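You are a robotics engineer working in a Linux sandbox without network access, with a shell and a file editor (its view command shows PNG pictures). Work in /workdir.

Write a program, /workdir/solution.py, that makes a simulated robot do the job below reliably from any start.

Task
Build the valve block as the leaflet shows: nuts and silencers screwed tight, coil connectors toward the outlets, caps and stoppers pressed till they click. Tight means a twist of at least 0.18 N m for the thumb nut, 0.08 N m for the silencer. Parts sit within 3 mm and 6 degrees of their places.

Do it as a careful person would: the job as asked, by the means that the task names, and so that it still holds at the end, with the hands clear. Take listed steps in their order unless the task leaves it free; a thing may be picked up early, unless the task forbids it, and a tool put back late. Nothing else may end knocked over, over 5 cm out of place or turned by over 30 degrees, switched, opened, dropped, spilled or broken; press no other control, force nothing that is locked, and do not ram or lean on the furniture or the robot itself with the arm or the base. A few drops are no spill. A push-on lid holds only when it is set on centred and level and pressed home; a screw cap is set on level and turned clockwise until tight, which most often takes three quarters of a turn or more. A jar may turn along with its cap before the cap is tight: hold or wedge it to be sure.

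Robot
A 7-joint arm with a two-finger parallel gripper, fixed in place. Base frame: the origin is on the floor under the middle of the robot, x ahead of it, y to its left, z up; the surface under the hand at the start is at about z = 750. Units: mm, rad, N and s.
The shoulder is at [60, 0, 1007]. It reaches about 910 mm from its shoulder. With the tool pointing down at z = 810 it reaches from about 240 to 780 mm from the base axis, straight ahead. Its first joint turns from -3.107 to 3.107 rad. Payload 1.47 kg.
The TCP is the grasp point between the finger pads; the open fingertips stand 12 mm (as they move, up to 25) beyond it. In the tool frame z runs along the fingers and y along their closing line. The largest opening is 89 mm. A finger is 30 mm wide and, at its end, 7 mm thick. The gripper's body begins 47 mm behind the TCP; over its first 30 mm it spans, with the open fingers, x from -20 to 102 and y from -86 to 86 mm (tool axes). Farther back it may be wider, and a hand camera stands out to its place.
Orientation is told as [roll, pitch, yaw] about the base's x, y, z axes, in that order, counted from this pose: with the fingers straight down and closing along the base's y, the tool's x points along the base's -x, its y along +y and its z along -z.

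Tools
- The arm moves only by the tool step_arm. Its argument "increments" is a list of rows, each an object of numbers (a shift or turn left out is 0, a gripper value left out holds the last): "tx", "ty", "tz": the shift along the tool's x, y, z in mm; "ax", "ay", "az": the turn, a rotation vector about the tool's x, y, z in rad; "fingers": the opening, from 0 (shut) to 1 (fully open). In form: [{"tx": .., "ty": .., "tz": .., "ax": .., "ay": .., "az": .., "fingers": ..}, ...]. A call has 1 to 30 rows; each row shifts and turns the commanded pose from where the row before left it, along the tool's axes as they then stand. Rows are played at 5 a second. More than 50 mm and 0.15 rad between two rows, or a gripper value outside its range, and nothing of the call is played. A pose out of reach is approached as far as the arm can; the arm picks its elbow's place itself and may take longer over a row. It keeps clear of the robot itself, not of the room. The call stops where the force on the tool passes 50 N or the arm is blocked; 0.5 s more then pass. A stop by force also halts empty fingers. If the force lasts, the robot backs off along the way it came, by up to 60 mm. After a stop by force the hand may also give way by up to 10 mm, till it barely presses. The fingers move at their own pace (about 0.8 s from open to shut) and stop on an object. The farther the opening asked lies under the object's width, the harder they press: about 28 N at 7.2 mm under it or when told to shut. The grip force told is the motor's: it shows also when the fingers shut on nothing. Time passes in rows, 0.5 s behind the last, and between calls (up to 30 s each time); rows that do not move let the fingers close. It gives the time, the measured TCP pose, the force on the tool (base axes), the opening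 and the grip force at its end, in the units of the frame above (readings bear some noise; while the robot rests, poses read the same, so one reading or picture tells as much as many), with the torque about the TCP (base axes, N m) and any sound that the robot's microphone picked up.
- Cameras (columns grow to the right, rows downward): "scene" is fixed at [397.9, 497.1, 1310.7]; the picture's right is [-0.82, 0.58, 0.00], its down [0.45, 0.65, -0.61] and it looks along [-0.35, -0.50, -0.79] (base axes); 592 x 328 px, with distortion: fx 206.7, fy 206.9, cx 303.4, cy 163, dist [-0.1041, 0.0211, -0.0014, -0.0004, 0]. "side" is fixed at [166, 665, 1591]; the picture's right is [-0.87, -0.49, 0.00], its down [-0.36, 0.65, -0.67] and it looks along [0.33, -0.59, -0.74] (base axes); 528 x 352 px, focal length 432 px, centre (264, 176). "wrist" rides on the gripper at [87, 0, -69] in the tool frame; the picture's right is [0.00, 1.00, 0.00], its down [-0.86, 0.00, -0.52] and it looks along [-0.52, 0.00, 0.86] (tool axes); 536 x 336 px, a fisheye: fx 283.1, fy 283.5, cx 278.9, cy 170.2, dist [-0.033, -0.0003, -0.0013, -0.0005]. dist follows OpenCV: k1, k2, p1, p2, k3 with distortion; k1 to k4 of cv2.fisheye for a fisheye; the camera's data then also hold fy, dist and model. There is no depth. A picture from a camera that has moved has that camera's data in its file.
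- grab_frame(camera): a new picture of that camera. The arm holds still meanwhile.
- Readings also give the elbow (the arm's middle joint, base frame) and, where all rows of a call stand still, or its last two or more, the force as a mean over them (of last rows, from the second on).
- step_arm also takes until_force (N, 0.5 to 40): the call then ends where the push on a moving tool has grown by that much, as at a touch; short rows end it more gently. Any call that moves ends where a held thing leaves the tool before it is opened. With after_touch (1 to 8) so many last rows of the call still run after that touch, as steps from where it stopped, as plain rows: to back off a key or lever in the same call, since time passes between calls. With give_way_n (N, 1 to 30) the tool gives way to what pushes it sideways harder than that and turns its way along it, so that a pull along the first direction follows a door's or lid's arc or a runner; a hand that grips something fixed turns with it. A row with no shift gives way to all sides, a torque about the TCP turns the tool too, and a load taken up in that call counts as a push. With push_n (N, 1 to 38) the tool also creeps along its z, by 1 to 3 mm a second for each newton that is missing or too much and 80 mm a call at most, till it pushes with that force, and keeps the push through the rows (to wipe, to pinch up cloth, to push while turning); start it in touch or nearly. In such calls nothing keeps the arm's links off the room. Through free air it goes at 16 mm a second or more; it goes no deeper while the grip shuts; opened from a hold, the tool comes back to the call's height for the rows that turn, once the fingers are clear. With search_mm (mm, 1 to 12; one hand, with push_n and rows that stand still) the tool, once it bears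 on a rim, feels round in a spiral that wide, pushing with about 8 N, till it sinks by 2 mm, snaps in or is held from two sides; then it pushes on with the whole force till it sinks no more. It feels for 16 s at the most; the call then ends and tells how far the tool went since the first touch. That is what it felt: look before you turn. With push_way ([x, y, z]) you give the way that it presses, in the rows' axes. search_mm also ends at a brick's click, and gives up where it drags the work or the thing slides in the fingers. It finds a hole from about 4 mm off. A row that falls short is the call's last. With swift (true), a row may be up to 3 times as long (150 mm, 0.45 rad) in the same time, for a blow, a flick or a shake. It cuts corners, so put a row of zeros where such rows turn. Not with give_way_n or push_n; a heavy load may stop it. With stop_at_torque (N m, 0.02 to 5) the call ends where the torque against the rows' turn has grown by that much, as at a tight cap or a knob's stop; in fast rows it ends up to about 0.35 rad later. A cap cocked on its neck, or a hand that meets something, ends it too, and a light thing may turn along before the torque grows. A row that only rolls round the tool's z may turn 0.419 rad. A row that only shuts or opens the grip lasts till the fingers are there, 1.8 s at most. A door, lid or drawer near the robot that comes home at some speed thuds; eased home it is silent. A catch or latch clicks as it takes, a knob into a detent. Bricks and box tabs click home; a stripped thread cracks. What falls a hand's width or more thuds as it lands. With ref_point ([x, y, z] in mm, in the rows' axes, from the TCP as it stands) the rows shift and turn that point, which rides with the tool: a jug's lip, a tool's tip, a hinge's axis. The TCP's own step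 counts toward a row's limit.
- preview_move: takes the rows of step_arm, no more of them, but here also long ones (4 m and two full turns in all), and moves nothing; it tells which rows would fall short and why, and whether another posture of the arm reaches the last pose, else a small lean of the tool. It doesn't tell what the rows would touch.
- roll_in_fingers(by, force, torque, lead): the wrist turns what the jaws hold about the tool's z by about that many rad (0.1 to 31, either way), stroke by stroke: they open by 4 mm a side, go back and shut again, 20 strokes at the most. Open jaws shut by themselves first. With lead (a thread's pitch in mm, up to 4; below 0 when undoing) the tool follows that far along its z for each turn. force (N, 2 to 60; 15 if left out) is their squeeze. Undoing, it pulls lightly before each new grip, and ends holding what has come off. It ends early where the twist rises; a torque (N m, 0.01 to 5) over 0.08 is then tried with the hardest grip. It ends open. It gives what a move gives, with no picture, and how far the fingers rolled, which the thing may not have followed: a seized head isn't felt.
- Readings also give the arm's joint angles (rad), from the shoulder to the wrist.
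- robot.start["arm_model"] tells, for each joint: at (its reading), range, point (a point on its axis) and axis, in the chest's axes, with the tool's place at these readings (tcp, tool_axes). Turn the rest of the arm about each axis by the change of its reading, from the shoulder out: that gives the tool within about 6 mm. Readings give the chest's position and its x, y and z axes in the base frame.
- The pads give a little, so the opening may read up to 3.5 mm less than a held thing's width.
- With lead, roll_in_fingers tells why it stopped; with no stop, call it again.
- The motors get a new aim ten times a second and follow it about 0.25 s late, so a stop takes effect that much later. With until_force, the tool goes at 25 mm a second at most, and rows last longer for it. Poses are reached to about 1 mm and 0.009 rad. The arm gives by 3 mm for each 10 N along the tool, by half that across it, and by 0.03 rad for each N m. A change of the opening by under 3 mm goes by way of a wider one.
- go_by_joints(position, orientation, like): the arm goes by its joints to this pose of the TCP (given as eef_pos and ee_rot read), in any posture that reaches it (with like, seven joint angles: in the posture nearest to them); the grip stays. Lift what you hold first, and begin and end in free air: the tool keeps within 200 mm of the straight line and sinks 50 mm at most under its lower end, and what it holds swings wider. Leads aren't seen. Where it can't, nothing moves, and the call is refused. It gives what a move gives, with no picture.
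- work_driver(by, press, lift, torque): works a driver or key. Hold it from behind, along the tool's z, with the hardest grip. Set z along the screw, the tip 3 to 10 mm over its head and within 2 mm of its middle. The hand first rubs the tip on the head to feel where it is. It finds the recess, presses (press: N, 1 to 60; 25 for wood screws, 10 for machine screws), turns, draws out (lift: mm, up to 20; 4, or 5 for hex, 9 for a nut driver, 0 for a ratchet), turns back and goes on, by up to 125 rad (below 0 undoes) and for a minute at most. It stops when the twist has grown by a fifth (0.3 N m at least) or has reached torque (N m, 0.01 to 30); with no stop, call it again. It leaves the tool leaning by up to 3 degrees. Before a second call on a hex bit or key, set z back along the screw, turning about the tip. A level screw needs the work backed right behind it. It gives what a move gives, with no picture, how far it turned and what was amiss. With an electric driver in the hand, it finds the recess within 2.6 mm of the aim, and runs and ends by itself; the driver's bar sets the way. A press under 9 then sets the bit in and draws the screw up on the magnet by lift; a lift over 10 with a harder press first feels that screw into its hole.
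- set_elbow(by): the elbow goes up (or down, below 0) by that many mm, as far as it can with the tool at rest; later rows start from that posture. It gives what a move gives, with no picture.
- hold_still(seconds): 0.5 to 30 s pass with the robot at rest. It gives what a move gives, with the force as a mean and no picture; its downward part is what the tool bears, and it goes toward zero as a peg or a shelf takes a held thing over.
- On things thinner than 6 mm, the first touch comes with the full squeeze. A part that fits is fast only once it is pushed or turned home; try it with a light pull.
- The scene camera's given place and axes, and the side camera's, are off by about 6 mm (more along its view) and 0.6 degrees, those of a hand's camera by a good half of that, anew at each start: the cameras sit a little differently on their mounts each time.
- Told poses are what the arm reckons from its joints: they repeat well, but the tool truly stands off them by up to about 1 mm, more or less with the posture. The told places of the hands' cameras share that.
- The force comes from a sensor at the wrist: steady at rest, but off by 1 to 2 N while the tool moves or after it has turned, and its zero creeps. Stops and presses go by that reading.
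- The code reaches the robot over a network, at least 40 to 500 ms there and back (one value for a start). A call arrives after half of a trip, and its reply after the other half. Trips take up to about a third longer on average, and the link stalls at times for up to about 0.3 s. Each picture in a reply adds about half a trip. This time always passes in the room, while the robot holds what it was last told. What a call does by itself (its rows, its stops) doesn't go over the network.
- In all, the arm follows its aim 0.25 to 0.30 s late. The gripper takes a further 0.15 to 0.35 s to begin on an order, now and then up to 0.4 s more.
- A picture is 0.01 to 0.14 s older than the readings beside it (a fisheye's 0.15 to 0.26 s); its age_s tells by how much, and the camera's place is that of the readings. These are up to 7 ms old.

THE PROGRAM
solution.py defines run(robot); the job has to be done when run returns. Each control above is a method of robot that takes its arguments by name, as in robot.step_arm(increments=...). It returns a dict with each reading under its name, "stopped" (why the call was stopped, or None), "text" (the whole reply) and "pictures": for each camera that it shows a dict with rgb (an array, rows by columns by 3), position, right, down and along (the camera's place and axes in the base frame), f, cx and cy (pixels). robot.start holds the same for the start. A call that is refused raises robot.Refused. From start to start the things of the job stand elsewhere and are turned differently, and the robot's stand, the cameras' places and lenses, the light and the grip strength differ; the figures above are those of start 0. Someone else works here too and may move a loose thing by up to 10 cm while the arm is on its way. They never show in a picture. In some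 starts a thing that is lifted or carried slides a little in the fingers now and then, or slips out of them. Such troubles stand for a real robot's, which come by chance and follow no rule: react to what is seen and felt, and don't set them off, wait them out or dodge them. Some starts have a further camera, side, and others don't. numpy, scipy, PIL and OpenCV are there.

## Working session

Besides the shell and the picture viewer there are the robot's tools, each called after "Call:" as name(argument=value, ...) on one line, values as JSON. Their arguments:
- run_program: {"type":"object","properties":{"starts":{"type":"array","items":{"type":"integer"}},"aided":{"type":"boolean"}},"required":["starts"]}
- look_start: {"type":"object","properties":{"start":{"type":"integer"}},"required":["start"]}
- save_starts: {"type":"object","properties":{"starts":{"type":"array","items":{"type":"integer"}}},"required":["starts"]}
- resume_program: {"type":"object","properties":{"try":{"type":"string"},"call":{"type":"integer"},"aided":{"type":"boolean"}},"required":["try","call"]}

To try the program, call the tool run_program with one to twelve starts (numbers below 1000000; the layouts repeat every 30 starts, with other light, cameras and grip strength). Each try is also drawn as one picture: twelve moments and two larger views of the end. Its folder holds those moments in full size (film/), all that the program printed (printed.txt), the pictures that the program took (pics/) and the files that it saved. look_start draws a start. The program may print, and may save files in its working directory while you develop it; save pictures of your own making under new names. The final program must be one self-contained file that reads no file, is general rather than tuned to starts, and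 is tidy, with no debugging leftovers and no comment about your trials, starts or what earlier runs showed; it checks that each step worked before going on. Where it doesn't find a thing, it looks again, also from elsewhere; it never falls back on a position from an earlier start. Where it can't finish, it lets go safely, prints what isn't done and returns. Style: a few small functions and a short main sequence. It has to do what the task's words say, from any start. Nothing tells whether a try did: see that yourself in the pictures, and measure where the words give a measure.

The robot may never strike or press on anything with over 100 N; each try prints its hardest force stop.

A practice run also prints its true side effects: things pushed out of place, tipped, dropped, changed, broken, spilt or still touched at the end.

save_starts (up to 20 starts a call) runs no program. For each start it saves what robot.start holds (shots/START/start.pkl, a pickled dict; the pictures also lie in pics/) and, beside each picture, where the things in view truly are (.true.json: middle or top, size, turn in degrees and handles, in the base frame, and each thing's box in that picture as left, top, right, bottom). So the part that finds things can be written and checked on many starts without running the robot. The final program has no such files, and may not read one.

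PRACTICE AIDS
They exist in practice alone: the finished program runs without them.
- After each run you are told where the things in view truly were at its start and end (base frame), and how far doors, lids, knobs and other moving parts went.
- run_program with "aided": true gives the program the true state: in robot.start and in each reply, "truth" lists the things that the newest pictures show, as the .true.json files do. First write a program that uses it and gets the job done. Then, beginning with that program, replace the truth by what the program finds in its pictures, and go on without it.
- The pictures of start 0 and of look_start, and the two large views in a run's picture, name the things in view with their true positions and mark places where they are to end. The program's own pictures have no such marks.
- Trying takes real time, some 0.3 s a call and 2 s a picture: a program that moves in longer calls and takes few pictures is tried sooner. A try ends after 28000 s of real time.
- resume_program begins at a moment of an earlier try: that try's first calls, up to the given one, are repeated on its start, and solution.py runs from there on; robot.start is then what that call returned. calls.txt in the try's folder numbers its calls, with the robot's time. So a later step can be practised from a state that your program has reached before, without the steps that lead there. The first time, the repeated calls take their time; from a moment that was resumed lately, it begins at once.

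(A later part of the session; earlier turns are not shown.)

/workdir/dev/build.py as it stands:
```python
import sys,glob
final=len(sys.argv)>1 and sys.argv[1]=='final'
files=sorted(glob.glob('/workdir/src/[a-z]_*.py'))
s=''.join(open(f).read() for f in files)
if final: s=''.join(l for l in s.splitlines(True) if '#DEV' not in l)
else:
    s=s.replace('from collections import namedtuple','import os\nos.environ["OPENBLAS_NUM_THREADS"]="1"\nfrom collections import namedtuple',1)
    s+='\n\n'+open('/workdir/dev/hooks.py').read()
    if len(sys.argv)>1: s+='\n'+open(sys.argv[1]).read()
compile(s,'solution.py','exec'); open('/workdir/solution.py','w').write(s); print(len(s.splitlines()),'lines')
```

```bash
cd /workdir; for s in 185 201; do grep -E "TROUBLE|\] pulled|\] rest|\] pressed" runs/025_start$s/log.txt | sed 's/TROUBLE //; s/ lean.*//; s/\] rest.*/] rest/; s/\(pressed [^ ]*\) .*\] /\1 /; s/\(pulled [A-Za-z]*\) .*/\1/' | tr '\n' ';' | cut -c1-1100; echo; grep -E "^\[[0-9]+\] rolled" runs/025_start$s/log.txt | awk '{printf "%.1f%s(%.1f) ", $3, ($0 ~ /torque/ ? "T" : ""), $NF}'; echo; done
```

```text
[127] redo True True;[139] pulled False;[141] rest;[269] rest;[428] redo True True;[444] pulled False;[446] rest;[715] redo True True;[726] pulled True;[1000] rest;[1150] redo True True;[1161] pulled True;[1367] pressed 0.2 True;[1395] redo True True;[1407] pulled True;[1420] pressed 0.2 True;[1456] rest;[1515] pressed 0.2 True;[1591] redo True True;[1606] pulled False;[1608] rest;[1699] a black coil was moved;[1967] pressed -0.3 True;[1992] redo True True;[2004] pulled True;[2017] pressed -0.2 True;[2065] pressed -0.3 True;[2112] pressed -0.3 True;[2164] pressed -0.3 True;

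18.5(3.1) 15.7T(-1.0) 0.0T(1.3) 0.0T(-0.1) 0.0T(2.0) 19.0(4.5) 15.7(-2.0) 2.3T(1.0) 0.0T(1.0) 18.3T(-1.8) 0.0T(1.6) 0.0T(-1.0) 0.0T(1.6) 18.1T(-0.2) 0.0T(1.6) 
[106] redo True True;[116] pulled False;[118] rest;[247] rest;[312] rest;[369] redo True True;[383] pulled False;[384] rest;[639] redo True True;[647] pulled True;[987] redo True True;[996] pulled True;[1182] pressed -0.6 True;[1196] redo True True;[1205] pulled True;[1216] pressed -0.6 True;[1253] pressed -0.5 True;[1314] redo True True;[1327] pulled False;[1328] rest;[1397] rest;[1465] redo True True;[1478] pulled False;[1479] rest;[1545] rest;[1612] rest;[1715] pressed -1.0 True;[1730] redo True True;[1738] pulled True;[1749] pressed -1.2 True;[1786] pressed -1.0 True;[1827] pressed -1.0 True;[1866] pressed -1.1 True;

19.0(2.6) 15.5(-0.0) 0.5T(0.4) 0.0T(1.5) 0.0T(-0.1) 0.0T(1.9) 18.5(2.4) 15.3T(0.6) 0.0T(0.7) 18.1T(-0.5) 0.0T(1.6) 0.0T(-1.5) 0.0T(1.8) 18.3T(1.1) 0.0T(1.2) 
```

```bash
cd /workdir; cp -r src tmp/src_025; python3 dev/build.py final; cp solution.py tmp/final_1.py; awk 'length>120{print FNR": "length}' solution.py; grep -n -E "DEV|truth|open\(|pickle" solution.py
```

```text
1579 lines
```

Call:
run_program(starts=[210,211,212,213,214,215,216,217,218,219,220,221])

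```text
start 210: the program ran to its end; ended at 1527 s after 751 calls; force stops 0; side effects: none; picture: runs/026_start210/film.png
truly, at the start (base frame, mm): valve cartridge middle [739.0, 156.0, 784.0], turned 25.0 degrees; solenoid coil middle [467.0, -18.0, 765.0], turned 116.0 degrees; valve cartridge middle [490.0, 300.0, 789.0], turned -97.0 degrees; solenoid coil middle [607.0, -321.0, 781.0], turned 50.0 degrees; valve cartridge middle [546.0, 454.0, 784.0], turned -108.0 degrees; solenoid coil middle [467.0, -108.0, 765.0], turned 156.0 degrees; valve cartridge middle [787.0, 384.0, 784.0], turned 79.0 degrees; solenoid coil middle [537.0, -233.0, 781.0], turned 16.0 degrees; retaining plate middle [651.0, 5.0, 769.0], turned -98.0 degrees; coil cap middle [647.0, -176.0, 757.0], turned 167.0 degrees; coil cap middle [606.0, -211.0, 773.0], turned -64.0 degrees; coil cap middle [629.0, -389.0, 773.0], turned -1.0 degrees; coil cap middle [487.0, -452.0, 757.0], turned 32.0 degrees; thumb nut middle [621.0, 369.0, 782.0], turned 75.0 degrees; silencer middle [722.0, 262.0, 759.0], turned -61.0 degrees; test port stopper middle [444.0, 335.0, 767.0], turned 28.0 degrees
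truly, at the end (base frame, mm): valve cartridge middle [566.0, -81.0, 798.0], turned -37.0 degrees; solenoid coil middle [560.0, -27.0, 807.0], turned -90.0 degrees; valve cartridge middle [566.0, -27.0, 798.0], turned -141.0 degrees; solenoid coil middle [560.0, 27.0, 807.0], turned -90.0 degrees; valve cartridge middle [566.0, 81.0, 798.0], turned -159.0 degrees; solenoid coil middle [560.0, 81.0, 807.0], turned -90.0 degrees; valve cartridge middle [566.0, 27.0, 798.0], turned 68.0 degrees; solenoid coil middle [561.0, -81.0, 807.0], turned -90.0 degrees; retaining plate middle [566.0, 1.0, 789.0], turned -90.0 degrees; coil cap middle [566.0, -81.0, 830.0], turned 85.0 degrees; coil cap middle [566.0, -27.0, 830.0], turned -42.0 degrees; coil cap middle [566.0, 27.0, 830.0], turned 58.0 degrees; coil cap middle [566.0, 81.0, 830.0], turned 86.0 degrees; thumb nut middle [566.0, 124.0, 800.0], turned -48.0 degrees; silencer middle [518.0, -108.0, 795.0], turned -63.0 degrees; test port stopper middle [518.0, -27.0, 785.0], turned 43.0 degrees
The valve block is built.

start 211: the program ran to its end; ended at 1415 s after 677 calls; force stops 0; side effects: none; picture: runs/026_start211/film.png
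truly, at the start (base frame, mm): valve cartridge middle [713.0, 239.0, 784.0], turned 47.0 degrees; solenoid coil middle [585.0, -163.0, 778.0], turned -72.0 degrees; valve cartridge middle [551.0, 469.0, 784.0], turned -35.0 degrees; solenoid coil middle [722.0, -283.0, 765.0], turned -44.0 degrees; valve cartridge middle [628.0, 497.0, 784.0], turned -125.0 degrees; solenoid coil middle [489.0, -449.0, 765.0], turned 127.0 degrees; valve cartridge middle [431.0, 230.0, 784.0], turned -131.0 degrees; solenoid coil middle [584.0, -436.0, 765.0], turned -107.0 degrees; retaining plate middle [660.0, 0.0, 769.0], turned -90.0 degrees; coil cap middle [459.0, -281.0, 757.0], turned 59.0 degrees; coil cap middle [550.0, -279.0, 773.0], turned -112.0 degrees; coil cap middle [605.0, -32.0, 757.0], turned -162.0 degrees; coil cap middle [427.0, -207.0, 757.0], turned -80.0 degrees; thumb nut middle [536.0, 312.0, 782.0], turned 7.0 degrees; silencer middle [730.0, 114.0, 768.0], turned -140.0 degrees; test port stopper middle [429.0, 147.0, 767.0], turned 95.0 degrees
truly, at the end (base frame, mm): valve cartridge middle [566.0, -27.0, 798.0], turned -28.0 degrees; solenoid coil middle [585.0, -163.0, 778.0], turned -72.0 degrees; valve cartridge middle [566.0, 27.0, 798.0], turned -102.0 degrees; solenoid coil middle [722.0, -283.0, 765.0], turned -44.0 degrees; valve cartridge middle [566.0, 81.0, 798.0], turned 149.0 degrees; solenoid coil middle [489.0, -449.0, 765.0], turned 127.0 degrees; valve cartridge middle [566.0, -81.0, 798.0], turned 124.0 degrees; solenoid coil middle [584.0, -436.0, 765.0], turned -107.0 degrees; retaining plate middle [567.0, 0.0, 789.0], turned -90.0 degrees; coil cap middle [459.0, -281.0, 757.0], turned 59.0 degrees; coil cap middle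 [550.0, -279.0, 773.0], turned -112.0 degrees; coil cap middle [605.0, -32.0, 757.0], turned -162.0 degrees; coil cap middle [427.0, -207.0, 757.0], turned -80.0 degrees; thumb nut middle [566.0, 124.0, 800.0], turned 173.0 degrees; silencer middle [518.0, -108.0, 795.0], turned -95.0 degrees; test port stopper middle [429.0, 147.0, 767.0], turned 95.0 degrees
Not done, because the hand cannot get to a silencer. Left to fit: silencer, stopper, stopper, blue coil, black coil, blue coil, black coil, cap, cap, cap, cap.

start 212: the program ran to its end; ended at 1802 s after 836 calls; force stops 0; side effects: none; picture: runs/026_start212/film.png
truly, at the start (base frame, mm): valve cartridge middle [769.0, 331.0, 784.0], turned 72.0 degrees; solenoid coil middle [487.0, -186.0, 765.0], turned -172.0 degrees; valve cartridge middle [446.0, 136.0, 784.0], turned 146.0 degrees; solenoid coil middle [485.0, -314.0, 765.0], turned -102.0 degrees; valve cartridge middle [557.0, 213.0, 774.0], turned -6.0 degrees; solenoid coil middle [524.0, -79.0, 765.0], turned 153.0 degrees; valve cartridge middle [519.0, 292.0, 784.0], turned -159.0 degrees; solenoid coil middle [779.0, -247.0, 765.0], turned -174.0 degrees; retaining plate middle [710.0, 50.0, 769.0], turned -90.0 degrees; coil cap middle [759.0, -20.0, 757.0], turned -36.0 degrees; coil cap middle [757.0, -352.0, 757.0], turned -180.0 degrees; coil cap middle [720.0, -385.0, 757.0], turned -103.0 degrees; coil cap middle [662.0, -294.0, 773.0], turned 135.0 degrees; thumb nut middle [589.0, 434.0, 782.0], turned 175.0 degrees; silencer middle [554.0, 485.0, 768.0], turned 35.0 degrees; test port stopper middle [499.0, 396.0, 767.0], turned -91.0 degrees
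truly, at the end (base frame, mm): valve cartridge middle [616.0, 131.0, 798.0], turned 83.0 degrees; solenoid coil middle [611.0, 131.0, 807.0], turned -90.0 degrees; valve cartridge middle [616.0, -31.0, 798.0], turned 15.0 degrees; solenoid coil middle [610.0, 77.0, 807.0], turned -90.0 degrees; valve cartridge middle [616.0, 23.0, 798.0], turned -110.0 degrees; solenoid coil middle [610.0, 23.0, 807.0], turned -90.0 degrees; valve cartridge middle [616.0, 77.0, 798.0], turned 178.0 degrees; solenoid coil middle [610.0, -31.0, 807.0], turned -90.0 degrees; retaining plate middle [616.0, 50.0, 789.0], turned -90.0 degrees; coil cap middle [616.0, -31.0, 830.0], turned -36.0 degrees; coil cap middle [616.0, 77.0, 830.0], turned -124.0 degrees; coil cap middle [617.0, 131.0, 830.0], turned -68.0 degrees; coil cap middle [616.0, 23.0, 830.0], turned -172.0 degrees; thumb nut middle [616.0, 174.0, 800.0], turned 17.0 degrees; silencer middle [568.0, 158.0, 795.0], turned 76.0 degrees; test port stopper middle [568.0, 77.0, 785.0], turned -121.0 degrees
The valve block is built.

start 213: the program ran to its end; ended at 1446 s after 696 calls; force stops 0; side effects: none; picture: runs/026_start213/film.png
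truly, at the start (base frame, mm): valve cartridge middle [553.0, 163.0, 774.0], turned -174.0 degrees; solenoid coil middle [498.0, -114.0, 765.0], turned 150.0 degrees; valve cartridge middle [483.0, 150.0, 784.0], turned 126.0 degrees; solenoid coil middle [765.0, -101.0, 765.0], turned 162.0 degrees; valve cartridge middle [829.0, 310.0, 784.0], turned 106.0 degrees; solenoid coil middle [624.0, -431.0, 765.0], turned 93.0 degrees; valve cartridge middle [768.0, 381.0, 784.0], turned 133.0 degrees; solenoid coil middle [643.0, -271.0, 781.0], turned 124.0 degrees; retaining plate middle [697.0, 27.0, 769.0], turned -84.0 degrees; coil cap middle [495.0, -266.0, 757.0], turned 54.0 degrees; coil cap middle [516.0, -360.0, 757.0], turned 59.0 degrees; coil cap middle [630.0, -172.0, 760.0], turned 29.0 degrees; coil cap middle [653.0, -349.0, 773.0], turned -169.0 degrees; thumb nut middle [622.0, 333.0, 782.0], turned 144.0 degrees; silencer middle [583.0, 424.0, 768.0], turned 38.0 degrees; test port stopper middle [774.0, 182.0, 767.0], turned 110.0 degrees
truly, at the end (base frame, mm): valve cartridge middle [616.0, -81.0, 798.0], turned -81.0 degrees; solenoid coil middle [610.0, -27.0, 807.0], turned -90.0 degrees; valve cartridge middle [616.0, -27.0, 798.0], turned -167.0 degrees; solenoid coil middle [611.0, -81.0, 807.0], turned -90.0 degrees; valve cartridge middle [616.0, 27.0, 798.0], turned 57.0 degrees; solenoid coil middle [610.0, 81.0, 807.0], turned -90.0 degrees; valve cartridge middle [616.0, 81.0, 798.0], turned 114.0 degrees; solenoid coil middle [611.0, 27.0, 807.0], turned -90.0 degrees; retaining plate middle [617.0, 0.0, 789.0], turned -90.0 degrees; coil cap middle [616.0, -27.0, 830.0], turned 84.0 degrees; coil cap middle [616.0, 81.0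, 830.0], turned 74.0 degrees; coil cap middle [616.0, -81.0, 830.0], turned -84.0 degrees; coil cap middle [616.0, 27.0, 830.0], turned -117.0 degrees; thumb nut middle [616.0, 124.0, 800.0], turned -14.0 degrees; silencer middle [568.0, 108.0, 795.0], turned 135.0 degrees; test port stopper middle [568.0, 27.0, 785.0], turned 23.0 degrees
The valve block is built.

start 214: the program ran to its end; ended at 1393 s after 648 calls; force stops 0; side effects: none; picture: runs/026_start214/film.png
truly, at the start (base frame, mm): valve cartridge middle [757.0, 125.0, 784.0], turned 86.0 degrees; solenoid coil middle [450.0, -244.0, 765.0], turned 40.0 degrees; valve cartridge middle [736.0, 179.0, 784.0], turned -65.0 degrees; solenoid coil middle [610.0, -366.0, 767.0], turned 144.0 degrees; valve cartridge middle [671.0, 284.0, 784.0], turned 37.0 degrees; solenoid coil middle [618.0, -634.0, 765.0], turned -130.0 degrees; valve cartridge middle [439.0, -32.0, 784.0], turned 86.0 degrees; solenoid coil middle [444.0, -320.0, 765.0], turned 19.0 degrees; retaining plate middle [664.0, -208.0, 769.0], turned -94.0 degrees; coil cap middle [681.0, -380.0, 757.0], turned -93.0 degrees; coil cap middle [555.0, -521.0, 773.0], turned 144.0 degrees; coil cap middle [491.0, -572.0, 773.0], turned -156.0 degrees; coil cap middle [654.0, -435.0, 773.0], turned 30.0 degrees; thumb nut middle [559.0, 200.0, 782.0], turned -7.0 degrees; silencer middle [627.0, -29.0, 768.0], turned 110.0 degrees; test port stopper middle [713.0, -9.0, 767.0], turned 117.0 degrees
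truly, at the end (base frame, mm): valve cartridge middle [566.0, -227.0, 798.0], turned -5.0 degrees; solenoid coil middle [560.0, -227.0, 807.0], turned -90.0 degrees; valve cartridge middle [566.0, -173.0, 798.0], turned -148.0 degrees; solenoid coil middle [560.0, -281.0, 807.0], turned -90.0 degrees; valve cartridge middle [566.0, -119.0, 798.0], turned -31.0 degrees; solenoid coil middle [561.0, -119.0, 807.0], turned -90.0 degrees; valve cartridge middle [566.0, -281.0, 798.0], turned -49.0 degrees; solenoid coil middle [560.0, -173.0, 807.0], turned -90.0 degrees; retaining plate middle [566.0, -200.0, 789.0], turned -90.0 degrees; coil cap middle [566.0, -281.0, 830.0], turned 173.0 degrees; coil cap middle [566.0, -173.0, 830.0], turned -156.0 degrees; coil cap middle [566.0, -119.0, 830.0], turned -36.0 degrees; coil cap middle [566.0, -227.0, 830.0], turned -25.0 degrees; thumb nut middle [566.0, -76.0, 800.0], turned 163.0 degrees; silencer middle [518.0, -308.0, 795.0], turned 139.0 degrees; test port stopper middle [518.0, -173.0, 785.0], turned 50.0 degrees
The valve block is built.

start 215: the program ran to its end; ended at 1405 s after 622 calls; force stops 0; side effects: none; picture: runs/026_start215/film.png
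truly, at the start (base frame, mm): valve cartridge middle [504.0, 569.0, 784.0], turned 146.0 degrees; solenoid coil middle [496.0, -352.0, 765.0], turned 109.0 degrees; valve cartridge middle [716.0, 435.0, 784.0], turned -8.0 degrees; solenoid coil middle [619.0, -234.0, 781.0], turned 23.0 degrees; valve cartridge middle [454.0, 438.0, 784.0], turned -37.0 degrees; solenoid coil middle [433.0, -132.0, 765.0], turned -137.0 degrees; valve cartridge middle [739.0, 26.0, 784.0], turned -92.0 degrees; solenoid coil middle [510.0, -244.0, 781.0], turned -175.0 degrees; retaining plate middle [660.0, 100.0, 769.0], turned -90.0 degrees; coil cap middle [607.0, -8.0, 757.0], turned 51.0 degrees; coil cap middle [590.0, -99.0, 773.0], turned 105.0 degrees; coil cap middle [458.0, -29.0, 757.0], turned -2.0 degrees; coil cap middle [716.0, -199.0, 757.0], turned -110.0 degrees; thumb nut middle [527.0, 373.0, 782.0], turned 108.0 degrees; silencer middle [731.0, 313.0, 768.0], turned -64.0 degrees; test port stopper middle [376.0, 246.0, 767.0], turned 3.0 degrees
truly, at the end (base frame, mm): valve cartridge middle [566.0, 181.0, 798.0], turned 101.0 degrees; solenoid coil middle [561.0, 181.0, 807.0], turned -90.0 degrees; valve cartridge middle [566.0, 127.0, 798.0], turned -87.0 degrees; solenoid coil middle [560.0, 19.0, 807.0], turned -92.0 degrees; valve cartridge middle [566.0, 73.0, 798.0], turned -135.0 degrees; solenoid coil middle [561.0, 73.0, 807.0], turned -90.0 degrees; valve cartridge middle [566.0, 19.0, 798.0], turned -136.0 degrees; solenoid coil middle [560.0, 127.0, 807.0], turned -90.0 degrees; retaining plate middle [566.0, 100.0, 789.0], turned -90.0 degrees; coil cap middle [566.0, 19.0, 830.0], turned 51.0 degrees; coil cap middle [566.0, 127.0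, 830.0], turned 119.0 degrees; coil cap middle [566.0, 73.0, 830.0], turned 36.0 degrees; coil cap middle [566.0, 181.0, 830.0], turned -42.0 degrees; thumb nut middle [566.0, 224.0, 800.0], turned -32.0 degrees; silencer middle [518.0, -8.0, 795.0], turned -48.0 degrees; test port stopper middle [518.0, 73.0, 785.0], turned 85.0 degrees
The valve block is built.

start 216: the program ran to its end; ended at 1494 s after 689 calls; force stops 0; side effects: none; picture: runs/026_start216/film.png
truly, at the start (base frame, mm): valve cartridge middle [592.0, 464.0, 789.0], turned 149.0 degrees; solenoid coil middle [686.0, -229.0, 781.0], turned 121.0 degrees; valve cartridge middle [739.0, 275.0, 784.0], turned -62.0 degrees; solenoid coil middle [705.0, -147.0, 781.0], turned 84.0 degrees; valve cartridge middle [701.0, 225.0, 784.0], turned 142.0 degrees; solenoid coil middle [485.0, -367.0, 765.0], turned -142.0 degrees; valve cartridge middle [754.0, 348.0, 784.0], turned -147.0 degrees; solenoid coil middle [544.0, -186.0, 781.0], turned -61.0 degrees; retaining plate middle [733.0, 47.0, 769.0], turned -93.0 degrees; coil cap middle [769.0, -285.0, 757.0], turned 159.0 degrees; coil cap middle [477.0, -116.0, 757.0], turned 148.0 degrees; coil cap middle [632.0, -274.0, 773.0], turned -113.0 degrees; coil cap middle [560.0, -400.0, 757.0], turned 169.0 degrees; thumb nut middle [572.0, 261.0, 782.0], turned -73.0 degrees; silencer middle [653.0, 166.0, 768.0], turned 146.0 degrees; test port stopper middle [472.0, 367.0, 767.0], turned 35.0 degrees
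truly, at the end (base frame, mm): valve cartridge middle [616.0, 131.0, 798.0], turned 133.0 degrees; solenoid coil middle [610.0, 23.0, 807.0], turned -90.0 degrees; valve cartridge middle [616.0, 23.0, 798.0], turned -36.0 degrees; solenoid coil middle [611.0, -31.0, 807.0], turned -90.0 degrees; valve cartridge middle [616.0, -31.0, 798.0], turned 37.0 degrees; solenoid coil middle [610.0, 131.0, 807.0], turned -90.0 degrees; valve cartridge middle [616.0, 77.0, 798.0], turned -142.0 degrees; solenoid coil middle [611.0, 77.0, 807.0], turned -90.0 degrees; retaining plate middle [616.0, 50.0, 789.0], turned -90.0 degrees; coil cap middle [616.0, 77.0, 830.0], turned -167.0 degrees; coil cap middle [616.0, -31.0, 830.0], turned 66.0 degrees; coil cap middle [616.0, 23.0, 830.0], turned -90.0 degrees; coil cap middle [616.0, 131.0, 830.0], turned -138.0 degrees; thumb nut middle [616.0, -74.0, 800.0], turned 31.0 degrees; silencer middle [568.0, 158.0, 795.0], turned 130.0 degrees; test port stopper middle [568.0, 77.0, 785.0], turned 5.0 degrees
The valve block is built.

start 217: the program ran to its end; ended at 1607 s after 762 calls; force stops 0; side effects: none; picture: runs/026_start217/film.png
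truly, at the start (base frame, mm): valve cartridge middle [636.0, 170.0, 784.0], turned 93.0 degrees; solenoid coil middle [698.0, -227.0, 781.0], turned -147.0 degrees; valve cartridge middle [756.0, 248.0, 784.0], turned 105.0 degrees; solenoid coil middle [744.0, -151.0, 771.0], turned 6.0 degrees; valve cartridge middle [506.0, 132.0, 784.0], turned -105.0 degrees; solenoid coil middle [488.0, -350.0, 765.0], turned 177.0 degrees; valve cartridge middle [484.0, 326.0, 784.0], turned -91.0 degrees; solenoid coil middle [515.0, -145.0, 765.0], turned -25.0 degrees; retaining plate middle [694.0, 12.0, 769.0], turned -91.0 degrees; coil cap middle [495.0, -80.0, 757.0], turned 103.0 degrees; coil cap middle [740.0, -351.0, 773.0], turned 3.0 degrees; coil cap middle [752.0, -254.0, 773.0], turned 13.0 degrees; coil cap middle [496.0, -403.0, 757.0], turned 107.0 degrees; thumb nut middle [572.0, 335.0, 782.0], turned -90.0 degrees; silencer middle [584.0, 180.0, 767.0], turned 164.0 degrees; test port stopper middle [755.0, 102.0, 767.0], turned 132.0 degrees
truly, at the end (base frame, mm): valve cartridge middle [616.0, -27.0, 798.0], turned 104.0 degrees; solenoid coil middle [610.0, -27.0, 807.0], turned -90.0 degrees; valve cartridge middle [617.0, 27.0, 798.0], turned 34.0 degrees; solenoid coil middle [611.0, 27.0, 807.0], turned -90.0 degrees; valve cartridge middle [616.0, -81.0, 798.0], turned 172.0 degrees; solenoid coil middle [611.0, 81.0, 807.0], turned -90.0 degrees; valve cartridge middle [617.0, 81.0, 798.0], turned -121.0 degrees; solenoid coil middle [610.0, -81.0, 807.0], turned -90.0 degrees; retaining plate middle [617.0, 0.0, 789.0], turned -90.0 degrees; coil cap middle [616.0, -81.0, 830.0], turned 49.0 degrees; coil cap middle [617.0, 27.0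, 830.0], turned 22.0 degrees; coil cap middle [616.0, -27.0, 830.0], turned -20.0 degrees; coil cap middle [617.0, 81.0, 830.0], turned 159.0 degrees; thumb nut middle [616.0, 124.0, 800.0], turned 98.0 degrees; silencer middle [568.0, -108.0, 795.0], turned 107.0 degrees; test port stopper middle [568.0, -27.0, 785.0], turned -176.0 degrees
The valve block is built.

start 218: the program ran to its end; ended at 1797 s after 853 calls; force stops 0; side effects: none; picture: runs/026_start218/film.png
truly, at the start (base frame, mm): valve cartridge middle [357.0, 39.0, 784.0], turned 132.0 degrees; solenoid coil middle [551.0, -370.0, 781.0], turned -163.0 degrees; valve cartridge middle [413.0, 367.0, 784.0], turned -120.0 degrees; solenoid coil middle [447.0, -166.0, 765.0], turned 88.0 degrees; valve cartridge middle [763.0, 436.0, 784.0], turned -105.0 degrees; solenoid coil middle [734.0, -310.0, 765.0], turned -157.0 degrees; valve cartridge middle [415.0, 200.0, 784.0], turned -65.0 degrees; solenoid coil middle [623.0, -458.0, 765.0], turned -38.0 degrees; retaining plate middle [675.0, -1.0, 769.0], turned -89.0 degrees; coil cap middle [608.0, 101.0, 757.0], turned 62.0 degrees; coil cap middle [611.0, -321.0, 773.0], turned -54.0 degrees; coil cap middle [423.0, -222.0, 757.0], turned 139.0 degrees; coil cap middle [712.0, -221.0, 757.0], turned 160.0 degrees; thumb nut middle [629.0, 350.0, 782.0], turned -77.0 degrees; silencer middle [736.0, 129.0, 768.0], turned -167.0 degrees; test port stopper middle [444.0, 312.0, 767.0], turned 14.0 degrees
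truly, at the end (base frame, mm): valve cartridge middle [566.0, -81.0, 798.0], turned 5.0 degrees; solenoid coil middle [560.0, 81.0, 807.0], turned -90.0 degrees; valve cartridge middle [566.0, -27.0, 798.0], turned 155.0 degrees; solenoid coil middle [560.0, -82.0, 807.0], turned -91.0 degrees; valve cartridge middle [566.0, 27.0, 798.0], turned -127.0 degrees; solenoid coil middle [560.0, -27.0, 807.0], turned -90.0 degrees; valve cartridge middle [566.0, 81.0, 798.0], turned -48.0 degrees; solenoid coil middle [560.0, 27.0, 807.0], turned -90.0 degrees; retaining plate middle [566.0, -1.0, 789.0], turned -90.0 degrees; coil cap middle [566.0, -81.0, 830.0], turned 54.0 degrees; coil cap middle [566.0, 81.0, 830.0], turned 96.0 degrees; coil cap middle [566.0, -27.0, 830.0], turned -168.0 degrees; coil cap middle [566.0, 27.0, 830.0], turned 176.0 degrees; thumb nut middle [566.0, 124.0, 800.0], turned 108.0 degrees; silencer middle [518.0, -108.0, 795.0], turned -122.0 degrees; test port stopper middle [518.0, -27.0, 785.0], turned 28.0 degrees
The valve block is built.

start 219: the program ran to its end; ended at 1602 s after 661 calls; force stops 0; side effects: none; picture: runs/026_start219/film.png
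truly, at the start (base frame, mm): valve cartridge middle [733.0, 135.0, 784.0], turned -5.0 degrees; solenoid coil middle [583.0, -480.0, 781.0], turned -96.0 degrees; valve cartridge middle [408.0, 23.0, 784.0], turned -31.0 degrees; solenoid coil middle [719.0, -310.0, 765.0], turned -125.0 degrees; valve cartridge middle [452.0, 186.0, 784.0], turned -154.0 degrees; solenoid coil middle [421.0, -428.0, 765.0], turned -21.0 degrees; valve cartridge middle [391.0, -143.0, 784.0], turned -89.0 degrees; solenoid coil middle [680.0, -567.0, 781.0], turned -144.0 degrees; retaining plate middle [649.0, -217.0, 769.0], turned -88.0 degrees; coil cap middle [512.0, -650.0, 757.0], turned 27.0 degrees; coil cap middle [466.0, -619.0, 757.0], turned -129.0 degrees; coil cap middle [750.0, -527.0, 757.0], turned 19.0 degrees; coil cap middle [469.0, -571.0, 757.0], turned 171.0 degrees; thumb nut middle [605.0, 84.0, 782.0], turned -24.0 degrees; silencer middle [687.0, 229.0, 768.0], turned -107.0 degrees; test port stopper middle [609.0, -32.0, 767.0], turned 115.0 degrees
truly, at the end (base frame, mm): valve cartridge middle [566.0, -173.0, 798.0], turned -65.0 degrees; solenoid coil middle [561.0, -119.0, 807.0], turned -90.0 degrees; valve cartridge middle [566.0, -227.0, 798.0], turned 36.0 degrees; solenoid coil middle [560.0, -281.0, 807.0], turned -90.0 degrees; valve cartridge middle [566.0, -120.0, 798.0], turned -124.0 degrees; solenoid coil middle [560.0, -227.0, 807.0], turned -90.0 degrees; valve cartridge middle [566.0, -281.0, 798.0], turned -149.0 degrees; solenoid coil middle [560.0, -173.0, 807.0], turned -90.0 degrees; retaining plate middle [566.0, -200.0, 789.0], turned -90.0 degrees; coil cap middle [566.0, -120.0, 830.0], turned 76.0 degrees; coil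 cap middle [566.0, -173.0, 830.0], turned -132.0 degrees; coil cap middle [566.0, -227.0, 830.0], turned 47.0 degrees; coil cap middle [566.0, -281.0, 830.0], turned 126.0 degrees; thumb nut middle [566.0, -324.0, 800.0], turned 46.0 degrees; silencer middle [518.0, -92.0, 795.0], turned -85.0 degrees; test port stopper middle [518.0, -227.0, 785.0], turned 85.0 degrees
The valve block is built.

start 220: the program ran to its end; ended at 1577 s after 707 calls; force stops 0; side effects: none; picture: runs/026_start220/film.png
truly, at the start (base frame, mm): valve cartridge middle [754.0, 367.0, 784.0], turned 0.0 degrees; solenoid coil middle [438.0, -90.0, 765.0], turned 131.0 degrees; valve cartridge middle [721.0, 428.0, 784.0], turned -107.0 degrees; solenoid coil middle [522.0, -450.0, 765.0], turned 7.0 degrees; valve cartridge middle [393.0, 236.0, 784.0], turned 14.0 degrees; solenoid coil middle [668.0, -282.0, 781.0], turned 101.0 degrees; valve cartridge middle [710.0, 175.0, 784.0], turned 124.0 degrees; solenoid coil middle [509.0, -256.0, 781.0], turned -28.0 degrees; retaining plate middle [660.0, 0.0, 769.0], turned -90.0 degrees; coil cap middle [705.0, -40.0, 757.0], turned 177.0 degrees; coil cap middle [565.0, -394.0, 773.0], turned -179.0 degrees; coil cap middle [663.0, -430.0, 757.0], turned -78.0 degrees; coil cap middle [618.0, -392.0, 773.0], turned 39.0 degrees; thumb nut middle [521.0, 211.0, 782.0], turned -37.0 degrees; silencer middle [613.0, 96.0, 768.0], turned -179.0 degrees; thumb nut middle [500.0, 288.0, 782.0], turned -75.0 degrees
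truly, at the end (base frame, mm): valve cartridge middle [566.0, 27.0, 798.0], turned -79.0 degrees; solenoid coil middle [560.0, -27.0, 807.0], turned -90.0 degrees; valve cartridge middle [566.0, 81.0, 798.0], turned 167.0 degrees; solenoid coil middle [561.0, 27.0, 807.0], turned -89.0 degrees; valve cartridge middle [566.0, -27.0, 798.0], turned 59.0 degrees; solenoid coil middle [560.0, 81.0, 807.0], turned -91.0 degrees; valve cartridge middle [566.0, -81.0, 798.0], turned 49.0 degrees; solenoid coil middle [561.0, -81.0, 807.0], turned -90.0 degrees; retaining plate middle [566.0, 0.0, 789.0], turned -90.0 degrees; coil cap middle [566.0, -81.0, 830.0], turned 170.0 degrees; coil cap middle [566.0, -27.0, 830.0], turned -141.0 degrees; coil cap middle [566.0, 81.0, 830.0], turned -38.0 degrees; coil cap middle [566.0, 27.0, 830.0], turned 99.0 degrees; thumb nut middle [566.0, -124.0, 800.0], turned 148.0 degrees; silencer middle [518.0, -108.0, 795.0], turned 177.0 degrees; test port stopper middle [518.0, -27.0, 785.0], turned 151.0 degrees
The valve block is built.

start 221: the program ran to its end; ended at 1408 s after 666 calls; force stops 0; side effects: none; picture: runs/026_start221/film.png
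truly, at the start (base frame, mm): valve cartridge middle [681.0, 114.0, 784.0], turned 38.0 degrees; solenoid coil middle [757.0, -359.0, 765.0], turned -147.0 degrees; valve cartridge middle [626.0, 389.0, 784.0], turned 8.0 degrees; solenoid coil middle [427.0, -181.0, 765.0], turned -141.0 degrees; valve cartridge middle [371.0, 244.0, 784.0], turned 165.0 degrees; solenoid coil middle [454.0, -391.0, 767.0], turned -95.0 degrees; valve cartridge middle [741.0, 149.0, 784.0], turned -108.0 degrees; solenoid coil middle [459.0, -226.0, 765.0], turned -153.0 degrees; retaining plate middle [677.0, -82.0, 769.0], turned -97.0 degrees; coil cap middle [423.0, -296.0, 757.0], turned -59.0 degrees; coil cap middle [655.0, -471.0, 773.0], turned 27.0 degrees; coil cap middle [439.0, -451.0, 757.0], turned -141.0 degrees; coil cap middle [725.0, -260.0, 757.0], turned 112.0 degrees; thumb nut middle [523.0, 248.0, 782.0], turned -172.0 degrees; silencer middle [696.0, 287.0, 768.0], turned 48.0 degrees; test port stopper middle [779.0, 323.0, 767.0], turned 138.0 degrees
truly, at the end (base frame, mm): valve cartridge middle [566.0, -131.0, 798.0], turned -45.0 degrees; solenoid coil middle [560.0, 31.0, 807.0], turned -90.0 degrees; valve cartridge middle [566.0, 31.0, 798.0], turned -52.0 degrees; solenoid coil middle [560.0, -131.0, 807.0], turned -90.0 degrees; valve cartridge middle [566.0, -23.0, 798.0], turned -135.0 degrees; solenoid coil middle [560.0, -77.0, 807.0], turned -90.0 degrees; valve cartridge middle [566.0, -77.0, 798.0], turned 177.0 degrees; solenoid coil middle [560.0, -23.0, 807.0], turned 91.0 degrees; retaining plate middle [566.0, -50.0, 789.0], turned -90.0 degrees; coil cap middle [566.0, -77.0, 830.0], turned -128.0 degrees; coil cap middle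 [566.0, 31.0, 830.0], turned 68.0 degrees; coil cap middle [566.0, -23.0, 830.0], turned -97.0 degrees; coil cap middle [566.0, -131.0, 830.0], turned 67.0 degrees; thumb nut middle [566.0, 74.0, 800.0], turned 54.0 degrees; silencer middle [518.0, -158.0, 795.0], turned 41.0 degrees; test port stopper middle [518.0, -23.0, 785.0], turned 59.0 degrees
The valve block is built.
```

View /workdir/runs/026_start211/film.png

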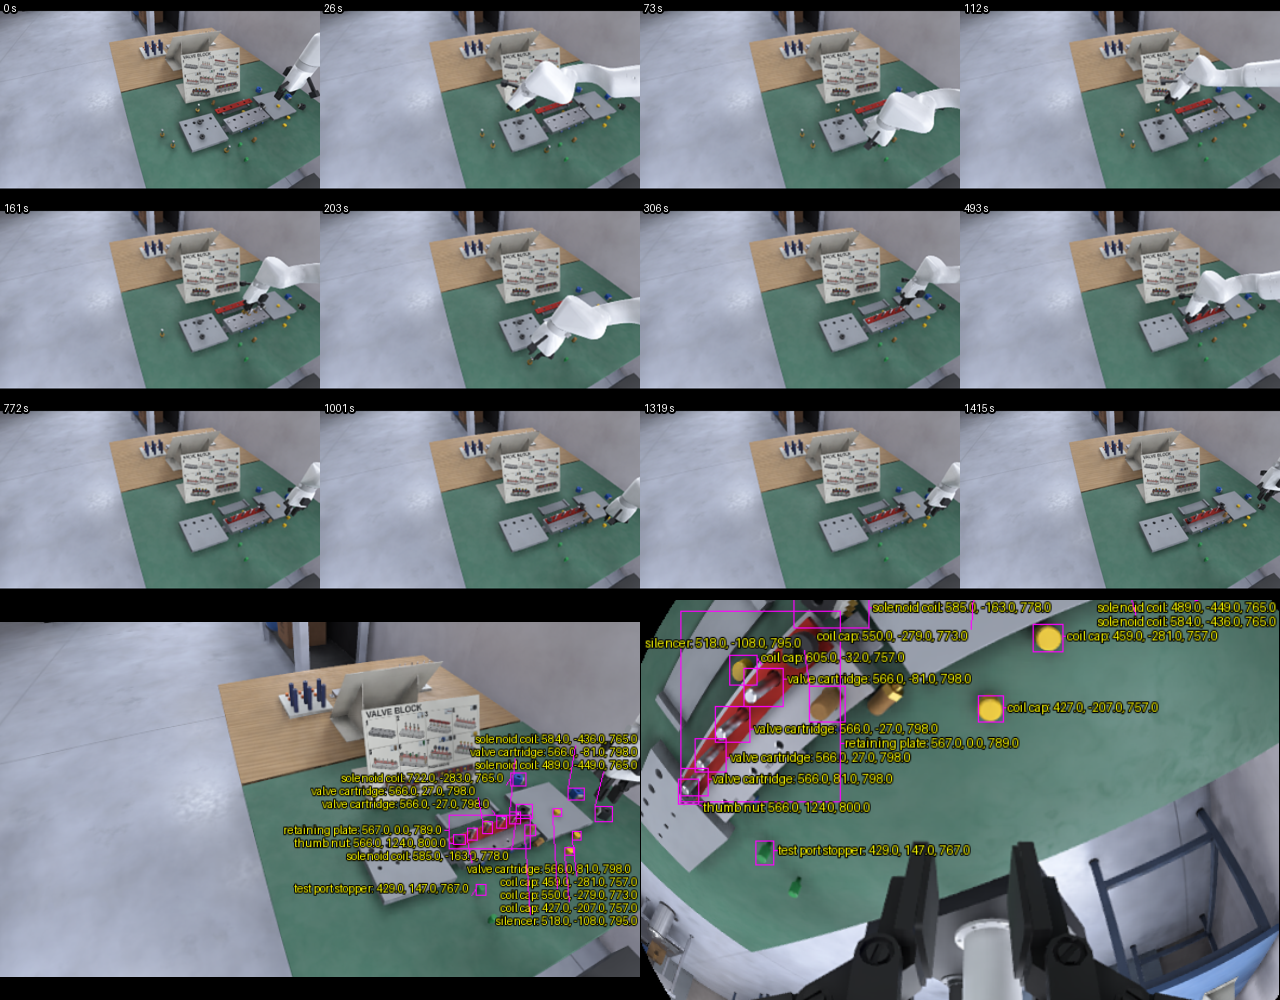

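```bash
cd /workdir; ls runs/026_start211/pics | wc -l; ls runs/026_start211/pics | tail -4; ls runs/026_start211/film; grep -n roll_in runs/026_start211/calls.txt | tail -3; cat runs/026_start211/pics/$(ls runs/026_start211/pics | grep json | tail -1) | cut -c1-500
```

```text
392
723_wrist.json
723_wrist.png
726_wrist.json
726_wrist.png
00_0s.png
01_26s.png
02_73s.png
03_112s.png
04_161s.png
05_203s.png
06_306s.png
07_493s.png
08_772s.png
09_1001s.png
10_1319s.png
11_1415s.png
224:224 638.0 s roll_in_fingers
368:368 896.3 s roll_in_fingers
369:369 907.8 s roll_in_fingers
{"position": [533.5, -255.3, 916.0], "right": [-0.5247, -0.8513, -0.0008], "down": [-0.6569, 0.4042, 0.6364], "along": [-0.5414, 0.3344, -0.7714], "f": 283.1, "cx": 278.9, "cy": 170.2, "fy": 283.5, "dist": [-0.033, -0.0003, -0.0013, -0.0005], "model": "fisheye", "age_s": 0.248}
```

```bash
cd /workdir && wc -l src/*.py && cat src/f_grasp.py
```

```text
  274 src/a_shapes.py
  252 src/b_see.py
  291 src/c_parts.py
  201 src/d_arm.py
  176 src/e_scene.py
  148 src/f_grasp.py
  254 src/g_build.py
   18 src/z_run.py
 1614 total


# ---------------------------------------------------------------- choosing grasps
# A hold is the tool's pose in a part's frame. A rest is a part's pose on a floor at z = 0.

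Holds = namedtuple("Holds", "width poses cost direct detour rest")
Grasp = namedtuple("Grasp", "cost pose hold width opening rest direct", defaults=[None] * 6)
GAPS = [(6, 4, 0), (4.5, 2, 6), (3, 1, 16), (2, 0, 35)]  # room beside the part, margin to other things, cost


def lean_cost(tools):
    lean = np.arccos(np.clip(-tools[..., 2, 2], -1, 1))
    return 12 * lean ** 2 + 50 * np.maximum(lean - 0.96, 0) + 30 * abs(tools[..., 2, 1])


def pad_contacts(kind, jaws, pitch):
    """The width between the pads, the holds of one direction in which they meet the first solid, and their costs."""
    body, axes, step = kind.solids[0], jaws @ hand_axes(0, pitch), 1.5 if kind.round else 3
    across = gathered(outline, [body] if kind.round else kind.solids, 3)[0] @ jaws[:, 1]
    width, square = np.ptp(across), np.ptp(across) < kind.width + 1
    tip, half = fingertip(width), abs(body.half @ jaws) * [not kind.round, 0, 1] if square else np.array([6, 0, 6])
    touched = put(body.pose, grid(spread(half[0], 3), [0], spread(half[2], step)).reshape(-1, 3) @ jaws.T) @ axes
    shifts = grid(np.arange(-33, 34, step), [-(across.max() + across.min()) / 2],
                  tip + kind.tips + np.arange(-45, 30, step)).reshape(-1, 1, 3)
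    x, _, z = np.moveaxis(touched + shifts, -1, 0)
    inside = np.clip(np.minimum(15 - abs(x), np.minimum(tip - 1.5 - z, z - tip + 30)) / 3, 0, 1)
    firm = inside.mean(1) * 2 * np.linalg.norm(half)
    aside = abs((inside * x).sum(1) / (inside.sum(1) + 1e-9)) + 0.3 * abs(x.mean(1))
    points = kind.points @ axes
    x, _, z = np.moveaxis(points[abs(points[:, 1] + shifts[0, 0, 1]) > width / 2 + 1] + shifts, -1, 0)
    good = (firm > 2.5) & ~((abs(x) < 18) & (z < tip + 3)).any(1) & (points[:, 2].min() + shifts[:, 0, 2] > -35)
    cost = 120 / np.minimum(firm[good], 18) + 0.5 * aside[good] + (0 if square else 100 + 0.5 * width)
    return width, frame(-shifts[good, 0] @ axes.T, axes), cost


def hanging(tools, width):
    """How high above its rest a part has to be let go so that the hand stays off the floor."""
    upward = tools.reshape(-1, 4, 4)[0, 2, :3]
    fingers, body = ((points @ upward).min() + tools[..., 2, 3] for points in hand_points(round(width + 6)))
    return np.maximum(np.maximum(1.5 - fingers, 9 - body), 0)


@cache
def holds(kind):
    """For each direction of the hand on a part: its holds, which of them can fit it, and the best detour."""
    tables = []
    for jaws, pitch in product(kind.jaws, np.radians(np.arange(-180, 180, 10))):
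        rests = [(frame(UP * height, turn(tilt)) @ symmetry, regrasps)
                 for tilt, height, regrasps in [*kind.stances, *kind.topples] for symmetry in kind.symmetries[::24]]
        rests = [(rest, regrasps) for rest, regrasps in rests
                 if abs(rest[2, :3] @ jaws[:, 1]) < 0.01 and rest[2, :3] @ jaws @ hand_axes(0, pitch)[:, 2] < -0.45]
        width, poses, cost = pad_contacts(kind, jaws, pitch) if rests else (0, [], [])
        if not len(poses):
            continue
        detours, direct = [], np.zeros(len(poses), bool)
        for rest, regrasps in rests:
            tools, height = rest @ poses, rest[2, 3]
            drop = hanging(tools, width)
            detour = 50 + 90 * regrasps + 0.4 * height * drop + lean_cost(tools)
            detours.append((np.where(drop < 9, detour, np.inf), rest))
            if regrasps == 0 and tools[0, 2, 2] < -0.999 and width < kind.width + 1:
                central = np.linalg.norm(tools[:, :2, 3], axis=1) < (1 if kind in SCREWS else 5 + 0.2 * kind.size)
                direct = central & (tools[:, 2, 3] - height - fingertip(width) > kind.tips - 0.1)
        tables.append(Holds(width, poses, cost, direct, *min(detours, key=lambda option: (option[0] + cost).min())))
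    return tables


def alike_poses(part):
    """The poses that mean the same for a part; the first of a round part's has its y level."""
    pose = part.pose
    if part.kind.round:
        side = unit(np.cross(UP, pose[:3, 2]) + [0, 1e-6, 0])
        pose = frame(pose[:3, 3], np.c_[np.cross(side, pose[:3, 2]), side, pose[:3, 2]])
    return pose @ part.kind.symmetries


def way_out(tool):
    """The direction between the fingers that is nearest to upward."""
    return unit(UP - tool[2, 1] * tool[:3, 1])


def likeness(poses, other):
    """From 1 for the same pose to 0 for quite another."""
    differ = np.linalg.norm(poses[..., :3, :3] - other[:3, :3], axis=(-1, -2)) / 0.5 + apart(poses, other) / 60
    return np.exp(-differ ** 2)


def clear_hold(pose, table, cost, relief, limit):
    """The cheapest hold of a table, under a limit, that the hand can get to: its cost, index and opening."""
    best = (limit, None, None)
    for gap, margin, tightness in GAPS:
        some = np.flatnonzero(cost + tightness < best[0])
        if not len(some):
            break
        fingers, body = hand_points(round(table.width + 2 * gap))
        tools = pose @ table.poses[some]
        ways = np.outer((0, 12, 30) if abs(tools[0, 2, 1]) > 0.03 else 0, way_out(tools[0]))
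        clear = np.min([room(frame(way) @ tools, fingers, relief, margin) for way in ways], 0)
        total = np.where(clear > 1.2, cost[some] + tightness + 3 * np.maximum(4 - clear, 0), np.inf)
        first = tools[total.argmin()]
        total[room(first, body, relief, margin + 3) + tools[:, 2, 3] - first[2, 3] < 6] = np.inf
        total += np.maximum(strain(tools), strain(raised(tools, 40)))
        if total.min() < best[0]:
            best = (total.min(), some[total.argmin()], table.width + 2 * gap)
    return best


def plan_grasp(part, slot, relief, start, failed=()):
    """The best grasp on a part: a direct one to fit it with, or one that leads to a better rest."""
    kind, tables, poses = part.kind, holds(part.kind), alike_poses(part)
    firsts = np.array([table.poses[table.cost.argmin()] for table in tables])
    tools = poses[:, None] @ firsts
    at_slot = strain(slot @ kind.symmetries[:, None] @ firsts).min(0) + (0 if part.stance == 0 else np.inf)
    costs = [t.cost + np.where(t.direct, np.minimum(t.detour, s), t.detour) for t, s in zip(tables, at_slot)]
    turning = lean_cost(tools) + 0.2 * effort(start, tools) + sum(50 * likeness(tools, other) for other in failed)
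    bounds = turning + [cost.min() for cost in costs] + strain(frame(-20 * unit(tools[..., :3, 3] * [1, 1, 0])) @ tools)
    best = Grasp(np.inf)
    for i, j in zip(*np.unravel_index(bounds.argsort(None), bounds.shape)):
        if bounds[i, j] >= best.cost - 1:
            break
        table = tables[j]
        cost, index, opening = clear_hold(poses[i], table, costs[j] + turning[i, j], relief, best.cost)
        if index is not None:
            direct = table.direct[index] and at_slot[j] < table.detour[index]
            best = Grasp(cost, poses[i], table.poses[index], table.width, opening, table.rest, direct)
    return best


def plan_rest(kind, grasp, slot, solids, start, failed=()):
    """The tool's pose that sets a held part on free mat so that it is easy to grasp next, and the part's pose."""
    relief = Relief(solids, (520, slot[1, 3]), (480, 800), 2)
    spots = grid(np.arange(350, 700, 20), slot[1, 3] + np.arange(-440, 441, 20), [TABLE]).reshape(-1, 1, 3)
    free = sum(relief.under(spots, margin) <= TABLE for margin in (24, 36, 48, 60))
    poses = frame(spots, turn(np.outer(spread(np.pi, 0.4), UP))) @ grasp.rest
    tools = raised(poses @ grasp.hold, hanging(grasp.rest @ grasp.hold, grasp.width))
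    cost = strain(tools) + 0.3 * effort(start, tools) - 8 * free + sum(50 * likeness(tools, other) for other in failed)
    cost += 0.06 * abs(np.linalg.norm(spots[..., :2], axis=-1) - 530) + 0.01 * apart(poses, slot)
    options, (fingers, body) = [], hand_points(round(grasp.width + 10))
    for index in zip(*np.unravel_index(cost.argsort(None), cost.shape)):
        if cost[index] == np.inf or len(options) == 6:
            break
        pose, tool = poses[index], tools[index]
        if (all(likeness(pose, option[2]) < 0.1 for option in options) and room(pose, kind.points, relief, 16) > -2
                and room(tool, fingers, relief, 8) > 0.5 and room(tool, body, relief, 8) > 7):
            options.append((cost[index] + plan_grasp(Part(kind, pose), slot, relief, tool, failed).cost, tool, pose))
    if not options:
        raise Trouble(f"there is no room to rest a {kind.name}")
    return min(options, key=lambda option: option[0])[1:]
```

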